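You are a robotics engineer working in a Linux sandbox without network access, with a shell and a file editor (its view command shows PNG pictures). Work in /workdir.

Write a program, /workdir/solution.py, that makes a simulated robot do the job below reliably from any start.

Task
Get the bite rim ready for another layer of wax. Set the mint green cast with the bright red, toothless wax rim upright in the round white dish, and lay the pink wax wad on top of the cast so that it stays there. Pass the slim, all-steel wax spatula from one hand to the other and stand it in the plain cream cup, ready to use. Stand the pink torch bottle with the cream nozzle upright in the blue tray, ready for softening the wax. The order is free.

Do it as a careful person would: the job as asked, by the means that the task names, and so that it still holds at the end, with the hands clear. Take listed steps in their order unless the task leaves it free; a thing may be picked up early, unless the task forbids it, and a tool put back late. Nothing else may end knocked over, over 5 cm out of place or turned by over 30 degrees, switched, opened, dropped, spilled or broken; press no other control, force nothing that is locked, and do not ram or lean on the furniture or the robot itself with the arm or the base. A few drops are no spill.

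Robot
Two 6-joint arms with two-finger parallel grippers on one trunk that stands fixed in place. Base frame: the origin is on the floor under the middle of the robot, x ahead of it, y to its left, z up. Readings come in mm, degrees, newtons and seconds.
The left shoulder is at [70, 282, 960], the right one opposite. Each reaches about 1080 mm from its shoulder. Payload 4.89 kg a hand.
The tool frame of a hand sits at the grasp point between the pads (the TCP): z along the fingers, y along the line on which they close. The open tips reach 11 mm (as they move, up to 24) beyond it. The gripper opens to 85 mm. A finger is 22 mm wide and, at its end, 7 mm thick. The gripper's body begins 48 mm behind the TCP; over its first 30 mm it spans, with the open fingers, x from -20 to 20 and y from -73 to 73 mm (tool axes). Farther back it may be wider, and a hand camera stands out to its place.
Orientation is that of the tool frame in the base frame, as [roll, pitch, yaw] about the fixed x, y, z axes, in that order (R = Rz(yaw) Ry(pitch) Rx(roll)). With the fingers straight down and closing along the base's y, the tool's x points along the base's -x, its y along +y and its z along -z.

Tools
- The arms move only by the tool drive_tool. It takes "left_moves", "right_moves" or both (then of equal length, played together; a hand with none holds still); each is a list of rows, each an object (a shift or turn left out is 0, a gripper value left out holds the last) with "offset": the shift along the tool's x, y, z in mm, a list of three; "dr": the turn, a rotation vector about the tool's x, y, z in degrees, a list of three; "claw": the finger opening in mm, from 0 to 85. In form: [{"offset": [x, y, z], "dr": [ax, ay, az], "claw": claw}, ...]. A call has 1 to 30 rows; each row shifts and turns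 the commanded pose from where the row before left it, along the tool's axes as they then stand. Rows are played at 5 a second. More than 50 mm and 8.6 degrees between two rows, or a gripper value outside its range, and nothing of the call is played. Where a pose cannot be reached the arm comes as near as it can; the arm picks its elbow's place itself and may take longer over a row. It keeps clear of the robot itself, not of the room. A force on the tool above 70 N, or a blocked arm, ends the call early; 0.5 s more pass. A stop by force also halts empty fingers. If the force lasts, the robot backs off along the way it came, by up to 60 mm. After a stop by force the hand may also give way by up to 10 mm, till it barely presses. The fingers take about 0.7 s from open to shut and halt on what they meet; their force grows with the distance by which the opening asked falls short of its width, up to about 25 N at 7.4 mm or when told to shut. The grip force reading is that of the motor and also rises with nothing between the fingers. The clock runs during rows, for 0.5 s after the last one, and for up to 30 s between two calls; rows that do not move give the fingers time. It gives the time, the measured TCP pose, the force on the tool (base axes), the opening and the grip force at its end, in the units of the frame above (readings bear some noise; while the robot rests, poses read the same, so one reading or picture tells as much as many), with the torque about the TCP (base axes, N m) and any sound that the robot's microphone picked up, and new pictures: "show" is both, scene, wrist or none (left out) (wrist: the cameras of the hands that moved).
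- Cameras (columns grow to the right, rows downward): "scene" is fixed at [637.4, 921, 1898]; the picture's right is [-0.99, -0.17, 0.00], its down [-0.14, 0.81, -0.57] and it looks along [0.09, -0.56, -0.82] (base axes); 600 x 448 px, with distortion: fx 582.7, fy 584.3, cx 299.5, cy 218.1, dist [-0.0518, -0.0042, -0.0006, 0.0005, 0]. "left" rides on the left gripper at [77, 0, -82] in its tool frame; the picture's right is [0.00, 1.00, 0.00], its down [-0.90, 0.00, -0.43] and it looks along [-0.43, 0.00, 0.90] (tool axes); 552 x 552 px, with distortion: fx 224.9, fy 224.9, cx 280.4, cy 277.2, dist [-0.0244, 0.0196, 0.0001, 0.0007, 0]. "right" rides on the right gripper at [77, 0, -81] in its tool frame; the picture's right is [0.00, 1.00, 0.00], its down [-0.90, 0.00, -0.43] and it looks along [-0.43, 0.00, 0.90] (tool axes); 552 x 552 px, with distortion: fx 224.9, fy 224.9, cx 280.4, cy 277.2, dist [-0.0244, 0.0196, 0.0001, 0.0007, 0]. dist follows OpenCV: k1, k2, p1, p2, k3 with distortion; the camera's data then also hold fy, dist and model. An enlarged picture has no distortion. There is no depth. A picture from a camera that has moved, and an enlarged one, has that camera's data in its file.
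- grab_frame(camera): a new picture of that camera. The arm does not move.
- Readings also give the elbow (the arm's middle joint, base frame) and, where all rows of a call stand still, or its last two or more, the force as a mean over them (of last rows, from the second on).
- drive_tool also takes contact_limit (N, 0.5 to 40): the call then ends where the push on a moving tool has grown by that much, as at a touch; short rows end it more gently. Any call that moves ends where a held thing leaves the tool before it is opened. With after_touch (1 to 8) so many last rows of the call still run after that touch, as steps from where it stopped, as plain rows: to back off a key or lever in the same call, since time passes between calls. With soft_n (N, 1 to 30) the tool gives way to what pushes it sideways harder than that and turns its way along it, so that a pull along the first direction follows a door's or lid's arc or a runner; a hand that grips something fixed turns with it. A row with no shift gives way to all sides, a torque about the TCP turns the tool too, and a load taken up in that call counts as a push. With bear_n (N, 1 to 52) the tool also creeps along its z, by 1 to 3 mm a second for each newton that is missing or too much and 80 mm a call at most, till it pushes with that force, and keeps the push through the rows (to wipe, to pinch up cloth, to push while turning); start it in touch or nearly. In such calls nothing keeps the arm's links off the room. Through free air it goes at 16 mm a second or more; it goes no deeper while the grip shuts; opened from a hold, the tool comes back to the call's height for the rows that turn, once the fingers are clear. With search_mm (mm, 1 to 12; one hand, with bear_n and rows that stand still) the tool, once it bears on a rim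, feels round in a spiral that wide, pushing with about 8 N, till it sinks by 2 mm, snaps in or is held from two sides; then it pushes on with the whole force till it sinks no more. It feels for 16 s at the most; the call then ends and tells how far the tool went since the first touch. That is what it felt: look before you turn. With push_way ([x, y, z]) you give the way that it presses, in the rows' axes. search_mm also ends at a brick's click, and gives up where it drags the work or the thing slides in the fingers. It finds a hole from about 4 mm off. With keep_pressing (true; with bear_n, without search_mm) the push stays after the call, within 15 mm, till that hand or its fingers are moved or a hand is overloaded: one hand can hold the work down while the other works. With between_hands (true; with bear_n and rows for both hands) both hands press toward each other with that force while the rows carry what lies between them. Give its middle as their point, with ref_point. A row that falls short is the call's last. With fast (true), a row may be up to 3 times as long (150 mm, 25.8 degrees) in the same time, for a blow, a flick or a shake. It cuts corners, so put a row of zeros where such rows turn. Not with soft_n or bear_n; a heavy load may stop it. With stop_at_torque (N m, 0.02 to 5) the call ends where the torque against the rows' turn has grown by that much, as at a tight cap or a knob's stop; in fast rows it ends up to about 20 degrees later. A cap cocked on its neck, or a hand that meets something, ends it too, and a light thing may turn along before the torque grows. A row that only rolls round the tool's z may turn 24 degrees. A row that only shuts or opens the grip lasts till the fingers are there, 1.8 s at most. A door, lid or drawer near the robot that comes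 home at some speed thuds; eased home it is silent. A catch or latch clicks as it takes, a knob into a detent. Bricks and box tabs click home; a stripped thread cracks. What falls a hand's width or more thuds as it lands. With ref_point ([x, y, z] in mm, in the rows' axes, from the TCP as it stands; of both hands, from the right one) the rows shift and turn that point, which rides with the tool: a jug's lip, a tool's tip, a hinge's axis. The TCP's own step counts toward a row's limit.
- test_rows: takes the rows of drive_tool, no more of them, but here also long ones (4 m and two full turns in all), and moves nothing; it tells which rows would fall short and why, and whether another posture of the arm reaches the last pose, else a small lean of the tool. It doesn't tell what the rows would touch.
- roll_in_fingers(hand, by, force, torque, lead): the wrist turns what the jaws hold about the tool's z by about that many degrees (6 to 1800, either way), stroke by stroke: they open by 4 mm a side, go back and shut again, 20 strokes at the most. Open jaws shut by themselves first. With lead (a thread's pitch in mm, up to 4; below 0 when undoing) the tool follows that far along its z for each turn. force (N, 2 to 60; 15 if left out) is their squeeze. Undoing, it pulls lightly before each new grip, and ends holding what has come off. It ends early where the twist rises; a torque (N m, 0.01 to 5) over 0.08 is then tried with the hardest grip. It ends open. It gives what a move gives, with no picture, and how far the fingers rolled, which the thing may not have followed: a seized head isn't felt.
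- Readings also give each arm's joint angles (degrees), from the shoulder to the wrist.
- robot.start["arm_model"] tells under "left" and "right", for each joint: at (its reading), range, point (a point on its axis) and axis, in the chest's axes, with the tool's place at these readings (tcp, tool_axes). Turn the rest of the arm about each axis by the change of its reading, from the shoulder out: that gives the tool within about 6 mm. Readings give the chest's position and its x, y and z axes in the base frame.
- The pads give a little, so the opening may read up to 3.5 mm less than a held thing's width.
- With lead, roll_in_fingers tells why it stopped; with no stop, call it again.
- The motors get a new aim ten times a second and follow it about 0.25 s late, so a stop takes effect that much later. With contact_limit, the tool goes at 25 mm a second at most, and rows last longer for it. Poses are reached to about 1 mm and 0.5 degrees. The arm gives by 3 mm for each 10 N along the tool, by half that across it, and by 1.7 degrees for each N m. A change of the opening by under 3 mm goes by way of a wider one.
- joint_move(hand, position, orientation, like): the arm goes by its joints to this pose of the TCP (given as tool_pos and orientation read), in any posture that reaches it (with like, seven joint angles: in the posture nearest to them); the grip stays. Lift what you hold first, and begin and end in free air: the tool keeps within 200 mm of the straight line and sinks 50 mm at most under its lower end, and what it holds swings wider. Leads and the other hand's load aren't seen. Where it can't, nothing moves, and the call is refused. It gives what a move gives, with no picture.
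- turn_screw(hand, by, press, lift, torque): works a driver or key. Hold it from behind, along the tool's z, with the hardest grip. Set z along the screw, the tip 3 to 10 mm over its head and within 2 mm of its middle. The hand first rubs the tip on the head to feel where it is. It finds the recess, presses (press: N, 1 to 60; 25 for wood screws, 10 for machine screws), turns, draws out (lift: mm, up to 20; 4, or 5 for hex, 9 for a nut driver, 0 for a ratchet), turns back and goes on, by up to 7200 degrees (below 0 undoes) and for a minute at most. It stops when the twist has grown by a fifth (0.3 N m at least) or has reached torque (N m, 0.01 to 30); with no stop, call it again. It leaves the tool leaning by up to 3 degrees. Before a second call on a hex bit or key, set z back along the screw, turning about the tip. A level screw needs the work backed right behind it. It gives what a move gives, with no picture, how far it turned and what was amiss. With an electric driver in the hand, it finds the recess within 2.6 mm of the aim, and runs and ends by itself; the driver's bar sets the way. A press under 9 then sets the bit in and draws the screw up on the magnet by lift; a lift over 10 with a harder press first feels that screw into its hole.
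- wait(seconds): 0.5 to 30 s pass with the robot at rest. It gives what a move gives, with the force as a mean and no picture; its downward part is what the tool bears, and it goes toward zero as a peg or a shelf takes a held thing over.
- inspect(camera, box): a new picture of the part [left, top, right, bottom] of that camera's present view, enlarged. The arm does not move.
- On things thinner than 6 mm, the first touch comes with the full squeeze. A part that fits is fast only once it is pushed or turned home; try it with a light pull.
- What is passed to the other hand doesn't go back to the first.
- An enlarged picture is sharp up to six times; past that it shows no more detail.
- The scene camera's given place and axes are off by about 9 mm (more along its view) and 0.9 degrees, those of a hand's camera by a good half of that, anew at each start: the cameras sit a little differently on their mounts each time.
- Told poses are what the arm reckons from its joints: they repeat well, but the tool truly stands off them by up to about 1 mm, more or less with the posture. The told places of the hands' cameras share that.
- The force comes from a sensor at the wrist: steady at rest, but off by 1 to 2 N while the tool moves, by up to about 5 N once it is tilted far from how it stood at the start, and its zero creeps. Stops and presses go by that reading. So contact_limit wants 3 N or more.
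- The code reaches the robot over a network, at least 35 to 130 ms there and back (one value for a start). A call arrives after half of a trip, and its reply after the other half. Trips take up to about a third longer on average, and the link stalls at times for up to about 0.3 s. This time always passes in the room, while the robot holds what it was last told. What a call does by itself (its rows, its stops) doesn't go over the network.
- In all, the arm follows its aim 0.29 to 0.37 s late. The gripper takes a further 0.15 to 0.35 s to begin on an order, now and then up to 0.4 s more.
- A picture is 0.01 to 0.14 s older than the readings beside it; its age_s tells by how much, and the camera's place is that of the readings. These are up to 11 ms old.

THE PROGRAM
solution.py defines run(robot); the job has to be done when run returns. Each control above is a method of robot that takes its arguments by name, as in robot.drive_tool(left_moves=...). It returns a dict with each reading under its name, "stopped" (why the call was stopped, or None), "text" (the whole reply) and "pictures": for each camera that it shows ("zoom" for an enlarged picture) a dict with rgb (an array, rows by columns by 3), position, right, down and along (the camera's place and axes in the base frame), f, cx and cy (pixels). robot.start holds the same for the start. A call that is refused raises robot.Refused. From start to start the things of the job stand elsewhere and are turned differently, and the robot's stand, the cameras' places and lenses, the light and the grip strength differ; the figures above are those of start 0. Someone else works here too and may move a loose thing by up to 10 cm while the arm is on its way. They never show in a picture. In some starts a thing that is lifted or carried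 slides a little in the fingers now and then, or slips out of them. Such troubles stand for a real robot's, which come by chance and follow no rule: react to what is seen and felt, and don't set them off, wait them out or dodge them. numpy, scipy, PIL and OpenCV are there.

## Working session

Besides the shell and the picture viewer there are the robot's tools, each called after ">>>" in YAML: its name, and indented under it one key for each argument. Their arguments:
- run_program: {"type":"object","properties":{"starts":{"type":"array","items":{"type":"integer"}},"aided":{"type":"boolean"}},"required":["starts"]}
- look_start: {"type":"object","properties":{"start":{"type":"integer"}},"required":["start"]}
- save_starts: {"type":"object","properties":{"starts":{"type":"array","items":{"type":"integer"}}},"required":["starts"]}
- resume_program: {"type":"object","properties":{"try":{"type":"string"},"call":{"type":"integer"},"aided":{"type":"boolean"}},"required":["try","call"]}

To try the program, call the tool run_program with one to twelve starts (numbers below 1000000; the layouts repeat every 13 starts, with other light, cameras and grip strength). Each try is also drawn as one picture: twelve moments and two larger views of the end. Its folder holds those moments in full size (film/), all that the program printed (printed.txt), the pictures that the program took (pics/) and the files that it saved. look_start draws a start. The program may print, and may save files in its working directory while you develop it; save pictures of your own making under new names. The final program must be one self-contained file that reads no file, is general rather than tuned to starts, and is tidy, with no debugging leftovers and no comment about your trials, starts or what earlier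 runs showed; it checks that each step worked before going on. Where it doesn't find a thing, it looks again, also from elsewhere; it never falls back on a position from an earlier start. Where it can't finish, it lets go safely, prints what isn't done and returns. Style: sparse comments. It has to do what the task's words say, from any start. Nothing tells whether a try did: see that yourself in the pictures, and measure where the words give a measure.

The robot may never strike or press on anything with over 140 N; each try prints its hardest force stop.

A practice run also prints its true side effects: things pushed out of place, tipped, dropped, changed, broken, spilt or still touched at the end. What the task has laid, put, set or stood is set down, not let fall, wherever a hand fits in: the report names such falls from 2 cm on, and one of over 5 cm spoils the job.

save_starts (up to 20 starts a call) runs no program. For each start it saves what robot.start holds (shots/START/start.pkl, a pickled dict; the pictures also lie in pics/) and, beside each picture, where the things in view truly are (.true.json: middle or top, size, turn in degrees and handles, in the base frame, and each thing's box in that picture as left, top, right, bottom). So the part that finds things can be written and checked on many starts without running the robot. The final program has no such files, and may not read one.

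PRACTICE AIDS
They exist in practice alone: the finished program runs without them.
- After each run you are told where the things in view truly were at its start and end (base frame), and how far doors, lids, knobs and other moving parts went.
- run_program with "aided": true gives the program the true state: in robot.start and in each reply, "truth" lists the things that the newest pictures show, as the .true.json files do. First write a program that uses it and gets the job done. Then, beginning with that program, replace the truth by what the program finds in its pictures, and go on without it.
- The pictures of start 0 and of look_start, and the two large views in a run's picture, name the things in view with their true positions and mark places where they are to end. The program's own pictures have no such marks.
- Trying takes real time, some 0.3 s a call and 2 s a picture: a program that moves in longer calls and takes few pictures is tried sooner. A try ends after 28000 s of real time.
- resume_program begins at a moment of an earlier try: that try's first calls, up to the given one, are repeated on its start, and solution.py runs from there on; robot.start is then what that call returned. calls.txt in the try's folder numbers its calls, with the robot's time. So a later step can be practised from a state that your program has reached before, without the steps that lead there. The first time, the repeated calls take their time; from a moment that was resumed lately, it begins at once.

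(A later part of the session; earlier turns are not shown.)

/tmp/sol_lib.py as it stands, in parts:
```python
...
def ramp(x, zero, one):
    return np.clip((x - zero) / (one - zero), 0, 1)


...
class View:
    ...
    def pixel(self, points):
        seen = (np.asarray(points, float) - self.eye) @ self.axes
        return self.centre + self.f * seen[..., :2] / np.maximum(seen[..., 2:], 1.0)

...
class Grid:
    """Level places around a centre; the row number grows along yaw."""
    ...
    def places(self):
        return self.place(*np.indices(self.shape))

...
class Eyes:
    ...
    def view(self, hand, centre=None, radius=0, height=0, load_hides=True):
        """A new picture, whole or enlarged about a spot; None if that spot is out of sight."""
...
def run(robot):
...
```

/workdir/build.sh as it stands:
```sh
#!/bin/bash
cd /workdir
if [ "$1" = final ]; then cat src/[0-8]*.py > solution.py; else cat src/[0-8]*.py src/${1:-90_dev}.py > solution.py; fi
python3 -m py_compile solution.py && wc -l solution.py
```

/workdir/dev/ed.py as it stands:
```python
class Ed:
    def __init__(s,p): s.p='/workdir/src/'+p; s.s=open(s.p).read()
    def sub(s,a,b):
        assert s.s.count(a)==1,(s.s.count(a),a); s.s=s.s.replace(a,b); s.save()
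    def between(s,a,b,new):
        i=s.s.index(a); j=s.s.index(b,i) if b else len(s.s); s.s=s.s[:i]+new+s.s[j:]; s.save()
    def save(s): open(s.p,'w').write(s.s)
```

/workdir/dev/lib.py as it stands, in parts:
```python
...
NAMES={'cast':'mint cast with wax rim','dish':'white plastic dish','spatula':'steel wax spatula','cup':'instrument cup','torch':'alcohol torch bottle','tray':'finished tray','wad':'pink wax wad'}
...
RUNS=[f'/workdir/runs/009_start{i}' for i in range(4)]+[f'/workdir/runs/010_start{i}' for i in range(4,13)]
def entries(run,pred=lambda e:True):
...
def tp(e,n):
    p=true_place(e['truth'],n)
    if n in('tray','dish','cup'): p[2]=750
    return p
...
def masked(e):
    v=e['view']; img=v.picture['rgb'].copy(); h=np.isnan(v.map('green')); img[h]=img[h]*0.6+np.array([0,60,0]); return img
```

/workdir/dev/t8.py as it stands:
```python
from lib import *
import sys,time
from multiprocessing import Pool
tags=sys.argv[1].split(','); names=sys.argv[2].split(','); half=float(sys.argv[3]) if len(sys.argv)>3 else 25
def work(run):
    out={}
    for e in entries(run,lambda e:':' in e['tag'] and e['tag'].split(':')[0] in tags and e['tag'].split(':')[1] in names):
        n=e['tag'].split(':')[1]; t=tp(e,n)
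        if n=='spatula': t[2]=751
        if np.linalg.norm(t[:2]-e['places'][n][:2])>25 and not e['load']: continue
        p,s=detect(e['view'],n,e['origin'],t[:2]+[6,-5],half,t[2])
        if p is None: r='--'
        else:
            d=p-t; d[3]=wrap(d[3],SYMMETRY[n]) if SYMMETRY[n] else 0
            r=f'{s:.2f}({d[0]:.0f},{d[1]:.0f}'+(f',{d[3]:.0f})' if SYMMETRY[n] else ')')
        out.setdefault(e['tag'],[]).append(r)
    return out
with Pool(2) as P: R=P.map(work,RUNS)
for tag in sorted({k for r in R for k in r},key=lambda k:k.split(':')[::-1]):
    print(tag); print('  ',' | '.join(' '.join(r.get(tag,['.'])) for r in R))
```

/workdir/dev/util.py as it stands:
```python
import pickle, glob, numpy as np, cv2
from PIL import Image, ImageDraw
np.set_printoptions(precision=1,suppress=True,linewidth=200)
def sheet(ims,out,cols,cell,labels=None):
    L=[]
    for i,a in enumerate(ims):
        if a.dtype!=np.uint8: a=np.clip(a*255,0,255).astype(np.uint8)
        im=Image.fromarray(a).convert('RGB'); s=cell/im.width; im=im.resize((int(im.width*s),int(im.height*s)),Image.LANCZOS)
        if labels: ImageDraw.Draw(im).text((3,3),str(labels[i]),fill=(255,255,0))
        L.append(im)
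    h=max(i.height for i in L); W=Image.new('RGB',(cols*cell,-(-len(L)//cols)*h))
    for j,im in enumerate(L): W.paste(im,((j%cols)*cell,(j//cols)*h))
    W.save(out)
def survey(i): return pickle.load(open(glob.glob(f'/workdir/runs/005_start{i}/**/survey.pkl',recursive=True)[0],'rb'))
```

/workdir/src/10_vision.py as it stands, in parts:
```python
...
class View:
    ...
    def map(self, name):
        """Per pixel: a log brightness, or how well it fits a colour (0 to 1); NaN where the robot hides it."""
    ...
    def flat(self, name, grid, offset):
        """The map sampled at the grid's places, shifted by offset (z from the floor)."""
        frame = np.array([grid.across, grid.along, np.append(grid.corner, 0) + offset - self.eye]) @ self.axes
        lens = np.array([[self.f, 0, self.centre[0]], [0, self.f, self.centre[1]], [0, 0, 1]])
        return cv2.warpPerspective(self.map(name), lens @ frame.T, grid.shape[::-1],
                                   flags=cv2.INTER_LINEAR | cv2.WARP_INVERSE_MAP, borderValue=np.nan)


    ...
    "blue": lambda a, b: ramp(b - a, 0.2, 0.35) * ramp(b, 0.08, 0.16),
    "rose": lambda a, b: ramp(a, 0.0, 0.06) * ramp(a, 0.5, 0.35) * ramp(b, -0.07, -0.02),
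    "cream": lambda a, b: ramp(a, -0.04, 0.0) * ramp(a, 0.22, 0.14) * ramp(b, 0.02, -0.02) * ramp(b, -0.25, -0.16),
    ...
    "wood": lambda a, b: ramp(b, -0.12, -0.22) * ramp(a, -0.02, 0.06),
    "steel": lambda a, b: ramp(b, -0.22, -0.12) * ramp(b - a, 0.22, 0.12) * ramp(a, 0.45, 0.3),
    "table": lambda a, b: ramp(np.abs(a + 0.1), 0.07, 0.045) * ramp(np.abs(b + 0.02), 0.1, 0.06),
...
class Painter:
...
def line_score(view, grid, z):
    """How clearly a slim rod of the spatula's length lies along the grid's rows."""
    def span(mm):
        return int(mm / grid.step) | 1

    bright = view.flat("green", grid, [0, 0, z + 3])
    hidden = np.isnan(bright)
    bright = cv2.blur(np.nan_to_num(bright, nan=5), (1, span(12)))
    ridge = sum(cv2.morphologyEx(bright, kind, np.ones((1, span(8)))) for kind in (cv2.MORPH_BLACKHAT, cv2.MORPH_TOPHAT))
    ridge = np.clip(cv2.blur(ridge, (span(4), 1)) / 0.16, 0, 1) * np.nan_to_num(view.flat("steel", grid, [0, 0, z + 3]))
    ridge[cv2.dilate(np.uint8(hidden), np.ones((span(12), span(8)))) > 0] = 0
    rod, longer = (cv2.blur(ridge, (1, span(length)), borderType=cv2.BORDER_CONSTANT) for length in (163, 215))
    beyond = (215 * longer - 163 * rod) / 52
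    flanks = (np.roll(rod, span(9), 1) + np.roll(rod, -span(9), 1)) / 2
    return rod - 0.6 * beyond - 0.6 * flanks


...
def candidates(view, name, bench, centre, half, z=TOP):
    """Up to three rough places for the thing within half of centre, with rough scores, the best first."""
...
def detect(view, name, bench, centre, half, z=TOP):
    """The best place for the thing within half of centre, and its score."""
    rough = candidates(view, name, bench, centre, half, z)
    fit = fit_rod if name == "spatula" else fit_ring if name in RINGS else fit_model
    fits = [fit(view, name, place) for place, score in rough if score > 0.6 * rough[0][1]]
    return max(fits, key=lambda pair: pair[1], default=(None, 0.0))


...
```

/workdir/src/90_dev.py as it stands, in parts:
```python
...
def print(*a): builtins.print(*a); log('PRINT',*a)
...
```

View /workdir/pics/a.png

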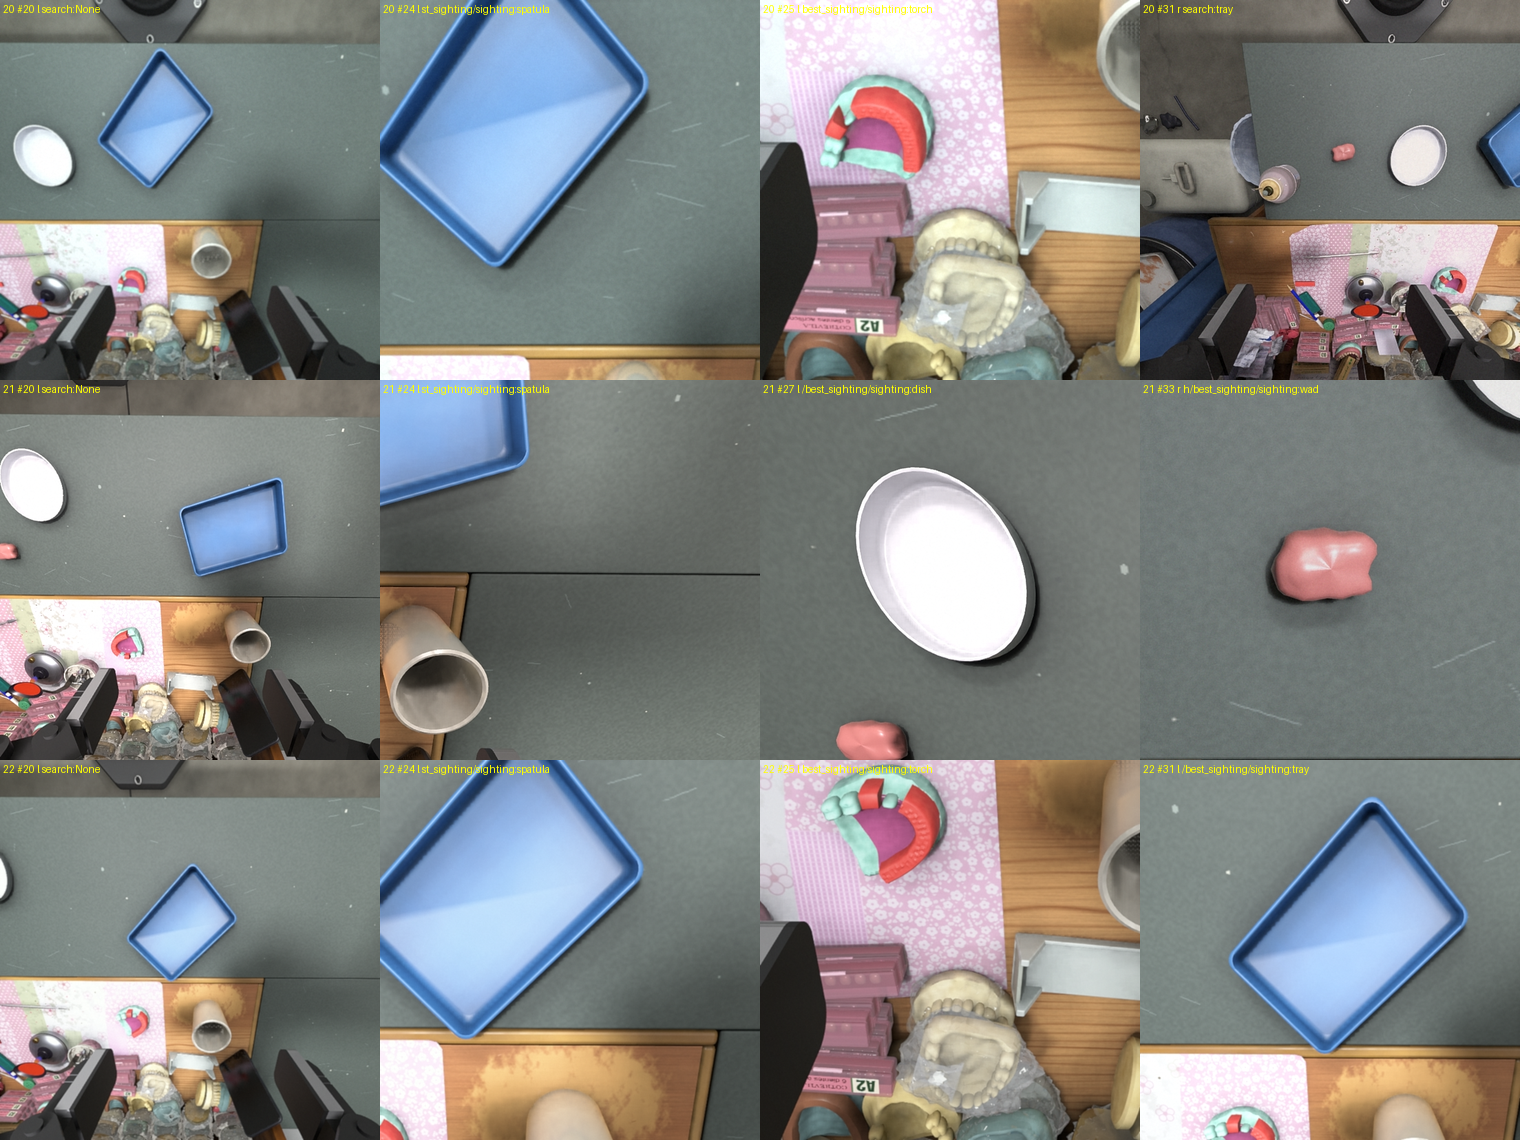

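```bash
cd /workdir/dev; python3 - <<'E'
from ed import Ed
e=Ed('10_vision.py')
e.sub('''    ridge = np.clip(cv2.blur(ridge, (span(4), 1)) / 0.16, 0, 1) * np.nan_to_num(view.flat("steel", grid, [0, 0, z + 3]))
''','''    steel = cv2.blur(np.nan_to_num(view.flat("steel", grid, [0, 0, z + 3])), (span(4), span(6)))
    ridge = np.clip(cv2.blur(ridge, (span(4), 1)) / 0.16, 0, 1) * ramp(steel, 0.3, 0.7)
''')
e.sub('''"steel": lambda a, b: ramp(b, -0.22, -0.12) * ramp(b - a, 0.22, 0.12) * ramp(a, 0.45, 0.3),''','''"steel": lambda a, b: ramp(a, -0.065, -0.04) * ramp(a, 0.45, 0.3) * ramp(b, -0.22, -0.12) * ramp(b - a, 0.2, 0.12),''')
e.sub('''ramp(a, 0.5, 0.35) * ramp(b, -0.07, -0.02),''','''ramp(a, 0.5, 0.35) * ramp(np.abs(b - 0.015), 0.085, 0.045),''')
E
python3 t8.py own,other,released,end spatula,torch | cut -c1-700
cat > t17.py <<'E'
from lib import *
import sys
from multiprocessing import Pool
names=sys.argv[2].split(',')
def work(run):
    out=[]
    for e in entries(run,lambda e:e['tag'].startswith('search')):
        v=e['view']
        if 'sighting' not in e['tag']:
            for n in names:
                t=tp(e,n) if NAMES[n] in e['truth'] else np.zeros(4)
                c=candidates(v,n,e['origin'],e['args'][0],260)
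                out.append(f"wide {e['side'][0]} {n} "+' '.join(('T' if np.linalg.norm((p-t)[:2])<25 else 'f')+'%.2f'%s for p,s in c))
        elif e['tag'].split(':')[1] in names:
            n=e['tag'].split(':')[1]; t=tp(e,n) if NAMES[n] in e['truth'] else np.zeros(4)
            p,s=detect(v,n,e['origin'],e['args'][0],25,e['args'][0][2])
            out.append(f"z {n} "+('--' if p is None else ('T' if np.linalg.norm((p-t)[:2])<25 else 'f')+'%.2f'%s))
    return run.split('start')[-1]+': '+' | '.join(out)
with Pool(2) as P: print('\n'.join(P.map(work,sorted(glob.glob('/workdir/runs/'+sys.argv[1])))))
E
python3 t17.py '012*' spatula,torch,wad
```

```text
end:spatula
   . | . | . | . | . | 0.24(-259,-6,3) 0.08(-85,90,-52) | . | . | . | . | . | . | .
other:spatula
   0.76(0,-3,1) 0.63(0,-3,2) | 0.64(2,2,2) 0.65(-2,1,-1) | 0.61(1,4,2) 0.61(1,-1,0) | 0.80(2,5,1) 0.78(2,4,0) | 0.76(-4,-3,-2) 0.75(-4,-2,-1) | 0.73(-4,-2,-2) 0.66(-4,-0,-1) | 0.80(1,3,-0) 0.78(1,3,-1) | 0.53(-0,3,1) 0.50(-0,3,0) | 0.66(1,1,0) 0.67(1,1,1) | 0.75(0,12,-2) 0.73(0,10,-2) | 0.76(4,0,2) 0.66(5,-0,2) | 0.55(3,1,2) 0.74(2,0,-0) | 0.44(3,0,-2) 0.53(2,1,0)
own:spatula
   0.71(1,-0,0) 0.65(3,1,-4) | 0.77(1,0,0) 0.76(1,-0,0) | 0.67(-0,-4,2) 0.60(-1,-5,2) | 0.79(-1,1,-1) 0.73(-2,0,-1) | 0.77(-0,-1,0) 0.74(-0,0,0) | 0.68(1,-0,-2) 0.71(0,-0,-1) | 0.74(-1,-1,0) 0.69(-0,-3,-2) | 0.64(0,2,0) 0.55(-1,0,-2) | 0.79(-0,-2,0) 0.78(1,-1,0) | 0.68(1,-2,-2) 0.69(0,-3,2) | 0.82(1,-1,0) 0.88(1,-1,-0) | 0.59(2,-0,0) 0.51(1,-2,-2) | 0.68(2,-2,-2) 0.62(4,-5,-2)
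released:spatula
   . | . | . | . | . | 0.43(185,79,32) | . | . | . | . | . | . | .
end:torch
   0.92(0,-2) -- | 0.95(0,2) 0.00(0,6) | 0.93(0,-2) 0.00(2,6) | 0.79(-1,2) 0.92(0,3) | 0.95(-1,-2) 0.96(0,5) | 0.95(-2,0) 0.90(7,21) | 0.89(1,1) 0.92(1,3) | 0.91(-1,0) 0.93(-0,4) | 0.95(-2,1) 0.95(5,13) | 0.90(1,1) 0.87(1,-0) | 0.93(-0,1) 0.88(3,10) | 0.95(1,-2) 0.83(1,1) | 0.92(2,-2) 0.91(2,3)
other:torch
   0.90(-0,-1) 0.89(-0,-1) | 0.92(-0,1) 0.92(0,1) | 0.91(-0,0) 0.90(-0,0) | 0.90(-0,1) 0.91(-0,1) | 0.98(-3,-3) 0.98(-2,-3) | 0.90(-0,-1) 0.90(-0,-1) | 0.89(-0,0) 0.91(0,0) | 0.98(-1,-0) 0.99(-0,-0) | 0.90(-1,-0) 0.90(-1,-0) | 0.99(2,-1) 0.99(2,-2) | 0.88(-0,-2) 0.88(-1,-2) | 0.98(0,-1) 0.98(1,-2) | 0.98(1,-3) 0.98(2,-2)
own:torch
   0.88(-0,-1) 0.81(-0,-1) | 0.94(-1,3) 0.85(-1,2) | 0.91(1,-3) 0.84(-4,1) | 0.86(-1,0) 0.83(-2,1) | 0.85(-0,-1) 0.79(-4,-3) | 0.91(-2,-0) 0.83(-2,-0) | 0.95(3,-0) 0.80(1,1) | 0.81(0,1) 0.77(-4,-2) | 0.92(-2,-0) 0.84(-3,0) | 0.82(-0,-1) 0.79(-3,-3) | 0.91(2,-0) 0.79(1,1) | 0.84(-0,-1) 0.80(0,-1) | 0.82(-0,-1) 0.80(-4,-4)
released:torch
   0.89(0,-3) | 0.87(1,2) | 0.88(1,-3) | 0.92(-1,1) | 0.94(0,1) | 0.88(-1,-0) | 0.85(2,1) | 0.92(1,2) | 0.90(-1,-0) | 0.87(2,-1) | 0.90(2,0) | 0.89(3,1) | 0.93(-0,-2)
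20: wide l spatula f0.33 f0.33 f0.31 | wide l torch f0.39 f0.22 f0.19 | wide l wad f0.44 f0.36 f0.11 | z wad f0.00 | z wad f0.00 | z spatula -- | z torch f0.40 | wide r spatula T0.67 f0.36 f0.34 | wide r torch T0.59 f0.46 f0.25 | wide r wad T1.00 f0.32 f0.17 | z wad T0.89 | z torch T0.81
21: wide l spatula f0.34 f0.26 f0.25 | wide l torch f0.18 f0.15 f0.10 | wide l wad f0.59 f0.51 f0.07 | z wad f0.02 | z wad f0.00 | z spatula -- | z torch f0.25 | z torch f0.00 | wide r spatula T0.70 f0.28 f0.26 | wide r torch T0.66 f0.44 f0.34 | wide r wad T0.96 f0.35 f0.26 | z wad T0.84 | z torch T0.83
22: wide l spatula f0.43 f0.42 f0.36 | wide l torch f0.38 f0.19 f0.13 | wide l wad f0.54 f0.53 f0.08 | z wad f0.05 | z wad f0.00 | z spatula -- | z torch f0.34 | z torch f0.00 | wide r spatula T0.47 f0.45 f0.40 | wide r torch T0.69 f0.31 f0.23 | wide r wad T1.00 f0.20 f0.16 | z wad T0.88 | z torch T0.78 | z torch f0.00
```

```bash
cd /workdir; ./build.sh; cat > dev/sum.py <<'E'
import sys,glob,re,pickle,numpy as np
# per run: sightings that were wrong or weak, loads, releases
for r in sorted(glob.glob('/workdir/runs/'+sys.argv[1]),key=lambda s:int(s.split('start')[-1])):
    out=[]
    for l in open(r+'/dev.txt'):
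        m=re.match(r' SEE #(\d+) (\S*) (\w+) (\w+) ([\d.-]+) (.*) err ?(.*)',l)
        if m:
            n,path,name,side,s,p,err=m.groups(); s=float(s); e=np.array(err.strip('[] ').split(),float) if err.strip() else None
            wrong=e is not None and np.abs(e[:2]).max()>25
            if e is None:
                if 0<s<0.7 and not (name=='spatula' and s>0.55): out.append(f'#{n}{name}{side[0]} {s:.2f}')
            elif wrong and s>0.35: out.append(f'#{n}F:{name} {s:.2f}')
            elif not wrong and s>0 and (s<(0.55 if name=='spatula' else 0.72) or np.abs(e[:2]).max()>5 or abs(e[3])>10): out.append(f'#{n}{name}{side[0]} {s:.2f}{e.astype(int).tolist()}'.replace(', ',','))
        elif l.startswith(' RELEASE'): out.append('R'+l.split()[1][0]+l.split()[3])
        elif l.startswith(' FILLED'): out.append('fill'+l.split()[1])
        elif l.startswith(' LOAD') and float(l.split()[4])!=0: out.append(' '.join(l.split()[1:]))
        elif l.startswith(' CAL') and int(l.split()[-1])<120: out.append(l.strip())
        elif l.startswith('PRINT') and 'not done: []' not in l: out.append('<'+l[6:].strip()[:50]+'>')
        elif l.startswith('END'): out.append(l.strip()[4:])
    print(r.split('start')[-1],' '.join(out))
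E
```

```text
1295 solution.py
```

>>> run_program:
  starts: [23,24,25,26,27]
  aided: true

```text
start 23: the program ran to its end; ended at 201 s after 144 calls; force stops 0; side effects: none; picture: runs/013_start23/film.png
truly, at the start (base frame, mm): mint cast with wax rim middle [943.0, 52.0, 766.0], turned 165.0 degrees; white plastic dish middle [695.0, -12.0, 758.0], turned 57.0 degrees; steel wax spatula middle [959.0, -153.0, 754.0], turned 65.0 degrees; instrument cup middle [967.0, 349.0, 798.0], turned 165.0 degrees; alcohol torch bottle middle [820.0, -230.0, 807.0], turned -90.0 degrees; finished tray top [769.0, 334.0, 754.0], turned 132.0 degrees; pink wax wad middle [816.0, -127.0, 760.0], turned -59.0 degrees; torch head middle [820.0, -231.0, 828.0], turned -90.0 degrees; blue job tray middle [769.0, 334.0, 765.0], turned 132.0 degrees
truly, at the end (base frame, mm): mint cast with wax rim middle [696.0, -14.0, 769.0], turned 160.0 degrees; white plastic dish middle [695.0, -12.0, 758.0], turned 57.0 degrees; steel wax spatula middle [945.0, 347.0, 833.0], turned -178.0 degrees; instrument cup middle [967.0, 349.0, 798.0], turned 165.0 degrees; alcohol torch bottle middle [769.0, 332.0, 811.0], turned -89.0 degrees; finished tray top [769.0, 334.0, 754.0], turned 132.0 degrees; pink wax wad middle [693.0, -20.0, 778.0], turned -19.0 degrees; torch head middle [769.0, 331.0, 832.0], turned -89.0 degrees; blue job tray middle [769.0, 334.0, 765.0], turned 132.0 degrees
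truly, parts that move: tooth case lid turns from 0 (shut) to 150 (open) degrees: -0 at the start, -0 to -0 on the way, -0 at the end; tooth case lid turns from 0 (shut) to 150 (open) degrees: -0 at the start, -0 to -0 on the way, -0 at the end; tooth case lid turns from 0 (shut) to 150 (open) degrees: -0 at the start, -0 to -0 on the way, -0 at the end; tooth case lid turns from 0 (shut) to 150 (open) degrees: -0 at the start, -0 to -0 on the way, -0 at the end; tooth case lid turns from 0 (shut) to 150 (open) degrees: -0 at the start, -0 to -0 on the way, -0 at the end; tooth case lid turns from 0 (shut) to 150 (open) degrees: -0 at the start, -0 to -0 on the way, -0 at the end; lighter button slides from 0 (shut) to 4 (open) mm: -0 at the start, -0 to -0 on the way, -0 at the end
wad: the wad is not where it was last seen
not done: []

start 24: the program ran to its end; ended at 191 s after 130 calls; force stops 0; side effects: none; picture: runs/013_start24/film.png
truly, at the start (base frame, mm): mint cast with wax rim middle [781.0, 163.0, 766.0], turned -110.0 degrees; white plastic dish middle [632.0, -6.0, 758.0], turned 120.0 degrees; steel wax spatula middle [777.0, -126.0, 754.0], turned 94.0 degrees; instrument cup middle [794.0, 308.0, 798.0], turned -116.0 degrees; alcohol torch bottle middle [620.0, -230.0, 807.0], turned -90.0 degrees; finished tray top [591.0, 214.0, 754.0], turned 114.0 degrees; pink wax wad middle [477.0, -81.0, 760.0], turned 159.0 degrees; torch head middle [620.0, -231.0, 828.0], turned -90.0 degrees; yellow note middle [892.0, 218.0, 1027.0], turned -90.0 degrees; white note middle [891.0, -187.0, 1012.0], turned -90.0 degrees; cream note middle [885.0, 22.0, 1012.0], turned -90.0 degrees; beige note middle [893.0, 103.0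, 1012.0], turned -90.0 degrees; blue job tray middle [591.0, 214.0, 765.0], turned 114.0 degrees; wick holder middle [865.0, -69.0, 777.0], turned -90.0 degrees
truly, at the end (base frame, mm): mint cast with wax rim middle [635.0, -10.0, 769.0], turned -114.0 degrees; white plastic dish middle [632.0, -5.0, 758.0], turned 119.0 degrees; steel wax spatula middle [776.0, 294.0, 833.0], turned -140.0 degrees; instrument cup middle [794.0, 308.0, 798.0], turned -116.0 degrees; alcohol torch bottle middle [593.0, 217.0, 811.0], turned -91.0 degrees; finished tray top [591.0, 214.0, 754.0], turned 114.0 degrees; pink wax wad middle [640.0, -13.0, 779.0], turned 68.0 degrees; torch head middle [593.0, 216.0, 832.0], turned -91.0 degrees; blue job tray middle [591.0, 214.0, 765.0], turned 114.0 degrees; yellow note middle [892.0, 218.0, 1027.0], turned -90.0 degrees; white note middle [891.0, -187.0, 1012.0], turned -90.0 degrees; black phone middle [913.0, 370.0, 829.0], turned -46.0 degrees
truly, parts that move: tooth case lid turns from 0 (shut) to 150 (open) degrees: -0 at the start, -0 to -0 on the way, -0 at the end; tooth case lid turns from 0 (shut) to 150 (open) degrees: -0 at the start, -0 to -0 on the way, -0 at the end; tooth case lid turns from 0 (shut) to 150 (open) degrees: -0 at the start, -0 to -0 on the way, -0 at the end; tooth case lid turns from 0 (shut) to 150 (open) degrees: -0 at the start, -0 to -0 on the way, -0 at the end; tooth case lid turns from 0 (shut) to 150 (open) degrees: -0 at the start, -0 to -0 on the way, -0 at the end; tooth case lid turns from 0 (shut) to 150 (open) degrees: -0 at the start, -0 to -0 on the way, -0 at the end; tooth case lid turns from 0 (shut) to 150 (open) degrees: -0 at the start, -0 to -0 on the way, -0 at the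 end; tooth case lid turns from 0 (shut) to 150 (open) degrees: -0 at the start, -0 to -0 on the way, -0 at the end
not done: []

start 25: the program ran to its end; ended at 304 s after 270 calls; force stops 0; side effects: none; picture: runs/013_start25/film.png
truly, at the start (base frame, mm): mint cast with wax rim middle [830.0, 53.0, 766.0], turned 116.0 degrees; white plastic dish middle [705.0, -82.0, 758.0], turned 177.0 degrees; steel wax spatula middle [794.0, -163.0, 754.0], turned -88.0 degrees; instrument cup middle [800.0, 246.0, 798.0], turned -117.0 degrees; alcohol torch bottle middle [670.0, -330.0, 807.0], turned -90.0 degrees; finished tray top [611.0, 81.0, 754.0], turned -33.0 degrees; pink wax wad middle [686.0, -241.0, 760.0], turned 86.0 degrees; torch head middle [670.0, -331.0, 828.0], turned -90.0 degrees; blue job tray middle [611.0, 81.0, 765.0], turned -33.0 degrees; white note middle [941.0, -287.0, 1012.0], turned -90.0 degrees; yellow note middle [942.0, 118.0, 1027.0], turned -90.0 degrees; cream note middle [935.0, -78.0, 1012.0], turned -90.0 degrees; beige note middle [943.0, 3.0, 1012.0], turned -90.0 degrees
truly, at the end (base frame, mm): mint cast with wax rim middle [705.0, -83.0, 769.0], turned 120.0 degrees; white plastic dish middle [705.0, -82.0, 758.0], turned 177.0 degrees; steel wax spatula middle [794.0, -163.0, 754.0], turned -88.0 degrees; instrument cup middle [800.0, 246.0, 798.0], turned -117.0 degrees; alcohol torch bottle middle [623.0, 86.0, 811.0], turned -91.0 degrees; finished tray top [611.0, 81.0, 754.0], turned -33.0 degrees; pink wax wad middle [698.0, -88.0, 778.0], turned 129.0 degrees; torch head middle [623.0, 85.0, 832.0], turned -91.0 degrees; white note middle [941.0, -287.0, 1012.0],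 turned -90.0 degrees
truly, parts that move: tooth case lid turns from 0 (shut) to 150 (open) degrees: -0 at the start, -0 to -0 on the way, -0 at the end; tooth case lid turns from 0 (shut) to 150 (open) degrees: -0 at the start, -0 to -0 on the way, -0 at the end; tooth case lid turns from 0 (shut) to 150 (open) degrees: -0 at the start, -0 to -0 on the way, -0 at the end; tooth case lid turns from 0 (shut) to 150 (open) degrees: -0 at the start, -0 to -0 on the way, -0 at the end; tooth case lid turns from 0 (shut) to 150 (open) degrees: -0 at the start, -0 to -0 on the way, -0 at the end; tooth case lid turns from 0 (shut) to 150 (open) degrees: -0 at the start, -0 to -0 on the way, -0 at the end; tooth case lid turns from 0 (shut) to 150 (open) degrees: -0 at the start, -0 to -0 on the way, -0 at the end; tooth case lid turns from 0 (shut) to 150 (open) degrees: -0 at the start, -0 to -0 on the way, -0 at the end
spatula: the spatula is not in sight
spatula: the spatula is not where it was last seen
spatula: the spatula is not in sight
spatula: the spatula is not where it was last seen
spatula: the spatula is not in sight
spatula: the spatula is not where it was last seen
spatula: the spatula is not in sight
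spatula: the spatula is not where it was last seen
not done: ['spatula']

start 26: the program ran to its end; ended at 212 s after 149 calls; force stops 0; side effects: none; picture: runs/013_start26/film.png
truly, at the start (base frame, mm): mint cast with wax rim middle [892.0, 110.0, 766.0], turned 91.0 degrees; white plastic dish middle [738.0, -51.0, 758.0], turned 146.0 degrees; steel wax spatula middle [934.0, -54.0, 754.0], turned -98.0 degrees; instrument cup middle [932.0, 310.0, 798.0], turned -179.0 degrees; alcohol torch bottle middle [770.0, -180.0, 807.0], turned -90.0 degrees; finished tray top [778.0, 438.0, 754.0], turned -95.0 degrees; pink wax wad middle [626.0, -101.0, 760.0], turned -95.0 degrees; torch head middle [770.0, -181.0, 828.0], turned -90.0 degrees; blue job tray middle [778.0, 438.0, 765.0], turned -95.0 degrees; yellow note middle [1042.0, 268.0, 1027.0], turned -90.0 degrees
truly, at the end (base frame, mm): mint cast with wax rim middle [740.0, -48.0, 769.0], turned 88.0 degrees; white plastic dish middle [738.0, -51.0, 758.0], turned 146.0 degrees; steel wax spatula middle [910.0, 310.0, 832.0], turned 5.0 degrees; instrument cup middle [932.0, 310.0, 798.0], turned -179.0 degrees; alcohol torch bottle middle [776.0, 440.0, 811.0], turned -83.0 degrees; finished tray top [778.0, 438.0, 754.0], turned -95.0 degrees; pink wax wad middle [735.0, -47.0, 779.0], turned -95.0 degrees; torch head middle [776.0, 439.0, 832.0], turned -83.0 degrees; blue job tray middle [778.0, 438.0, 765.0], turned -95.0 degrees
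truly, parts that move: tooth case lid turns from 0 (shut) to 150 (open) degrees: -0 at the start, -0 to -0 on the way, -0 at the end; tooth case lid turns from 0 (shut) to 150 (open) degrees: -0 at the start, -0 to -0 on the way, -0 at the end; tooth case lid turns from 0 (shut) to 150 (open) degrees: -0 at the start, -0 to -0 on the way, -0 at the end; tooth case lid turns from 0 (shut) to 150 (open) degrees: -0 at the start, -0 to -0 on the way, -0 at the end
cast: the cast slipped from the left hand
not done: []

start 27: the program ran to its end; ended at 195 s after 131 calls; force stops 0; side effects: none; picture: runs/013_start27/film.png
truly, at the start (base frame, mm): mint cast with wax rim middle [842.0, 174.0, 766.0], turned -19.0 degrees; white plastic dish middle [678.0, 60.0, 758.0], turned -166.0 degrees; steel wax spatula middle [875.0, -119.0, 754.0], turned -85.0 degrees; instrument cup middle [833.0, 371.0, 798.0], turned 156.0 degrees; alcohol torch bottle middle [720.0, -180.0, 807.0], turned -90.0 degrees; finished tray top [628.0, 303.0, 754.0], turned 68.0 degrees; pink wax wad middle [616.0, -71.0, 760.0], turned 60.0 degrees; torch head middle [720.0, -181.0, 828.0], turned -90.0 degrees; blue job tray middle [628.0, 303.0, 765.0], turned 68.0 degrees; white note middle [991.0, -138.0, 1012.0], turned -90.0 degrees
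truly, at the end (base frame, mm): mint cast with wax rim middle [678.0, 61.0, 769.0], turned -20.0 degrees; white plastic dish middle [678.0, 59.0, 758.0], turned -166.0 degrees; steel wax spatula middle [812.0, 371.0, 832.0], turned 5.0 degrees; instrument cup middle [833.0, 371.0, 798.0], turned 156.0 degrees; alcohol torch bottle middle [627.0, 304.0, 811.0], turned -84.0 degrees; finished tray top [628.0, 303.0, 754.0], turned 68.0 degrees; pink wax wad middle [679.0, 67.0, 779.0], turned -12.0 degrees; torch head middle [628.0, 303.0, 832.0], turned -84.0 degrees; blue job tray middle [628.0, 303.0, 765.0], turned 68.0 degrees
truly, parts that move: tooth case lid turns from 0 (shut) to 150 (open) degrees: -0 at the start, -0 to -0 on the way, -0 at the end; tooth case lid turns from 0 (shut) to 150 (open) degrees: -0 at the start, -0 to -0 on the way, -0 at the end; tooth case lid turns from 0 (shut) to 150 (open) degrees: -0 at the start, -0 to -0 on the way, -0 at the end; tooth case lid turns from 0 (shut) to 150 (open) degrees: -0 at the start, -0 to -0 on the way, -0 at the end; tooth case lid turns from 0 (shut) to 150 (open) degrees: -0 at the start, -0 to -0 on the way, -0 at the end; tooth case lid turns from 0 (shut) to 150 (open) degrees: -0 at the start, -0 to -0 on the way, -0 at the end; tooth case lid turns from 0 (shut) to 150 (open) degrees: -0 at the start, -0 to -0 on the way, -0 at the end
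not done: []
```

```bash
cd /workdir; python3 dev/sum.py '013*' | cut -c1-900; grep -B8 -A4 'cast slipped' runs/013_start26/dev.txt | cut -c1-200; grep -E 'SEE.*spatula' runs/013_start25/dev.txt | head -14 | cut -c1-150
```

```text
23 Rt0.4 Rc0.1 <wad: the wad is not where it was last seen> Rw7.2 Rs-2.7 fill0.180 real 432 cpu 13 robot 201
24 #26F:spatula 0.49 #27F:torch 0.38 #34wadr 0.67[0,2,0,-1] #37F:spatula 0.44 Rt-0.3 Rc4.3 Rw7.8 Rs-4.6 fill0.248 real 404 cpu 13 robot 191
25 #23F:spatula 0.51 #24spatulal 0.52[3,2,0,6] #26F:torch 0.37 #36F:spatula 0.73 #37F:spatula 0.63 #42torchr 0.76[-10,-7,0,0] Rt0.5 Rc0.7 Rw8.1 #103F:spatula 0.37 #105F:spatula 0.40 #106F:spatula 0.39 <spatula: the spatula is not in sight> #116F:spatula 0.51 #117F:spatula 0.82 #121F:spatula 0.43 #124F:spatula 0.50 <spatula: the spatula is not where it was last seen> #133F:spatula 0.50 <spatula: the spatula is not in sight> #157F:spatula 0.56 #163F:spatula 0.75 #167F:spatula 0.67 <spatula: the spatula is not where it was last seen> #178F:spatula 0.51 <spatula: the spatula is not in sight> #204F:spatula 0.56 #205F:spatula 0.57 #210F:spatula 0.76 #211F:spatula 0.65 #216F:spatula 0.71 <spatula: the spatula is not where it was last seen> #226F:spatula 0.51 <spatula: the spatula is not in sight> #251F:spatula 0.63 #257F:spatula 0.77 #258F:spatula 0.66 #259F:spatula 0.75 #263F:spatula 0.79 #264
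26 #23F:spatula 0.52 #24F:spatula 0.42 #27F:torch 0.43 #30F:dish 0.39 #40F:spatula 0.41 Rt1.6 <cast: the cast slipped from the left hand> Rc2.2 Rw8.0 #120wadr 0.71[-1,3,4,3] Rs-3.4 fill0.200 real 448 cpu 15 robot 212
27 #24F:spatula 0.45 #25F:spatula 0.44 #36F:spatula 0.45 #37F:spatula 0.42 Rt-0.1 Rc1.4 Rw8.2 Rs1.1 fill0.186 real 419 cpu 12 robot 195
  #66 t82.7 left n5 [890.8 114.2 817.8] [179.8   0.1 179.8] F [-0.1  0.  -0.3] open 85.1 0.0 
 SEE #67 finish/pick/look_again/locate cast left 0.89 [890.3 113.7 751.    1.5] err [-2  4  0  0]
  #68 t84.1 left n2 [890.9 113.1 813.6] [ 180.    -0.1 -178.6] F [-0.4  0.3  0. ] open 85.1 0.1 
  #69 t86.3 left n6 [890.  113.7 778.9] [ 180.    -0.1 -178.6] F [-0.3  0.2  0.3] open 85.1 0.0 
  #70 t88.6 left n2 [890.  113.6 779.4] [ 180.    -0.1 -178.6] F [-0.4  0.2  0.1] open 62.7 43.7 
      truth mint cast with wax rim [892. 110. 766.] -> [893. 114. 766.] 90.0 0
  #71 t90.8 left n4 [890.8 114.5 805.4] [-180.     0.2 -178.6] F [-0.3 -0.5 -0.1] open 0.0 31.9 stopped in row 4 (left hand): the held thing left the tool; the commanded pose is now the measured one
      truth mint cast with wax rim [893. 114. 766.] -> [892.  93. 766.] 88.0 0
PRINT cast: the cast slipped from the left hand
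  #75 t92.8 left n2 [891.  114.6 805.4] [-180.     0.2 -178.6] F [ 0.  -0.4 -0.3] open 36.1 0.1 
  #76 t94.2 left n4 [890.8 114.3 860.1] [-179.9    0.2 -178.6] F [ 0.  -0.1 -0.1] open 36.1 0.1 
 SEE #77 finish/in_place/find/locate dish right 1.08 [738.2 -49.2 750.    0. ] err [0 2 0 0]
 SEE #78 finish/in_place/find/locate cast left 0.90 [891.7  96.5 751.   -0.1] err [0 3 0 2]
 SEE #23 search/best_sighting spatula left 0.51 [480.1 -52.5 750.   89. ] err [-314  110   -1   -3]
 SEE #24 search/best_sighting spatula left 0.52 [ 796.5 -160.6  751.    97.5] err [3 2 0 6]
 SEE #25 search/best_sighting spatula left 0.27 [784.9 286.  751.   30. ] err [ -9 449   0 -62]
 SEE #36 search/best_sighting spatula right 0.73 [ 480.3 -285.5  750.    88.5] err [-314 -123   -1   -4]
 SEE #37 search/best_sighting spatula right 0.63 [479.6 -77.  750.   89.5] err [-314   86   -1   -2]
 SEE #103 finish/pick/look_again/locate spatula right 0.37 [ 469.  -435.3  750.    93. ] err [-325 -272   -1    1]
 SEE #105 finish/pick/look_again/locate/best_sighting spatula right 0.40 [ 396.2 -329.9  750.   180.5] err [-398 -167   -1   88]
 SEE #106 finish/pick/look_again/locate spatula left 0.39 [ 479.4 -236.9  750.    90.5] err [-315  -74   -1   -2]
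 SEE #114 finish/in_place/find/locate spatula right 0.29 [ 460.7 -450.3  750.    89.5] err [-333 -287   -1   -2]
 SEE #116 finish/in_place/find/locate/best_sighting spatula right 0.51 [ 397.3 -318.2  750.     2. ] err [-397 -155   -1  -90]
 SEE #117 finish/in_place/find/locate/best_sighting spatula right 0.82 [ 478.5 -230.4  750.    89.5] err [-315  -67   -1   -2]
 SEE #119 finish/pick/look_again/locate spatula right 0.14 [ 501.1 -389.4  750.   107.5] err [-293 -226   -1   16]
 SEE #121 finish/pick/look_again/locate/best_sighting spatula right 0.43 [ 396.5 -285.9  750.     0.5] err [-398 -123   -1   88]
 SEE #122 finish/pick/look_again/locate/best_sighting spatula right 0.35 [ 478.  -126.9  750.    89.5] err [-316   36   -1   -2]
```

```bash
cd /workdir/dev; cat > t18.py <<'E'
from lib import *
from multiprocessing import Pool
def work(run):
    out=[]
    for e in entries(run,lambda e:e['tag'].endswith('sighting/sighting:spatula') or e['tag'].endswith('locate/sighting:spatula') or e['tag'] in('own:spatula','other:spatula')):
        v=e['view']; t=tp(e,'spatula') if NAMES['spatula'] in e['truth'] else np.zeros(4)
        c=e['args'][0] if 'args' in e else np.r_[t[:2]+[6,-5],751]
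        p,s=detect(v,'spatula',e['origin'],c,25,c[2])
        if p is None: continue
        ok=np.linalg.norm((p-t)[:2])<25
        if not ok and s<0.33: continue
        g=Grid(p,(125,20),0.5,p[3]); P=np.concatenate([g.places(),np.full(g.shape+(1,),754)],-1)
        px=v.pixel(P).astype(np.float32); im=cv2.remap(masked(e),px[...,0],px[...,1],cv2.INTER_LINEAR).transpose(1,0,2).copy()
        e.pop('view')
        out.append(dict(ok=ok,s=s,p=p,im=im,e=e))
    return out
with Pool(2) as P: R=sum(P.map(work,RUNS+sorted(glob.glob('/workdir/runs/01[23]*'))),[])
pickle.dump(R,open('/tmp/rods.pkl','wb'))
F=[r for r in R if not r['ok']]; T=[r for r in R if r['ok'] and 'args' in r['e']]
print(len(F),len(T),len(R))
S=sorted(F,key=lambda r:-r['s'])[::2][:27]+T[:12]
sheet([r['im'] for r in S],'/workdir/pics/a.png',3,501,[f"{r['ok']} {r['s']:.2f} {(r['p'][:2]-r['e']['origin']).round()}" for r in S])
E
python3 t18.py
```

```text
38 15 105
```

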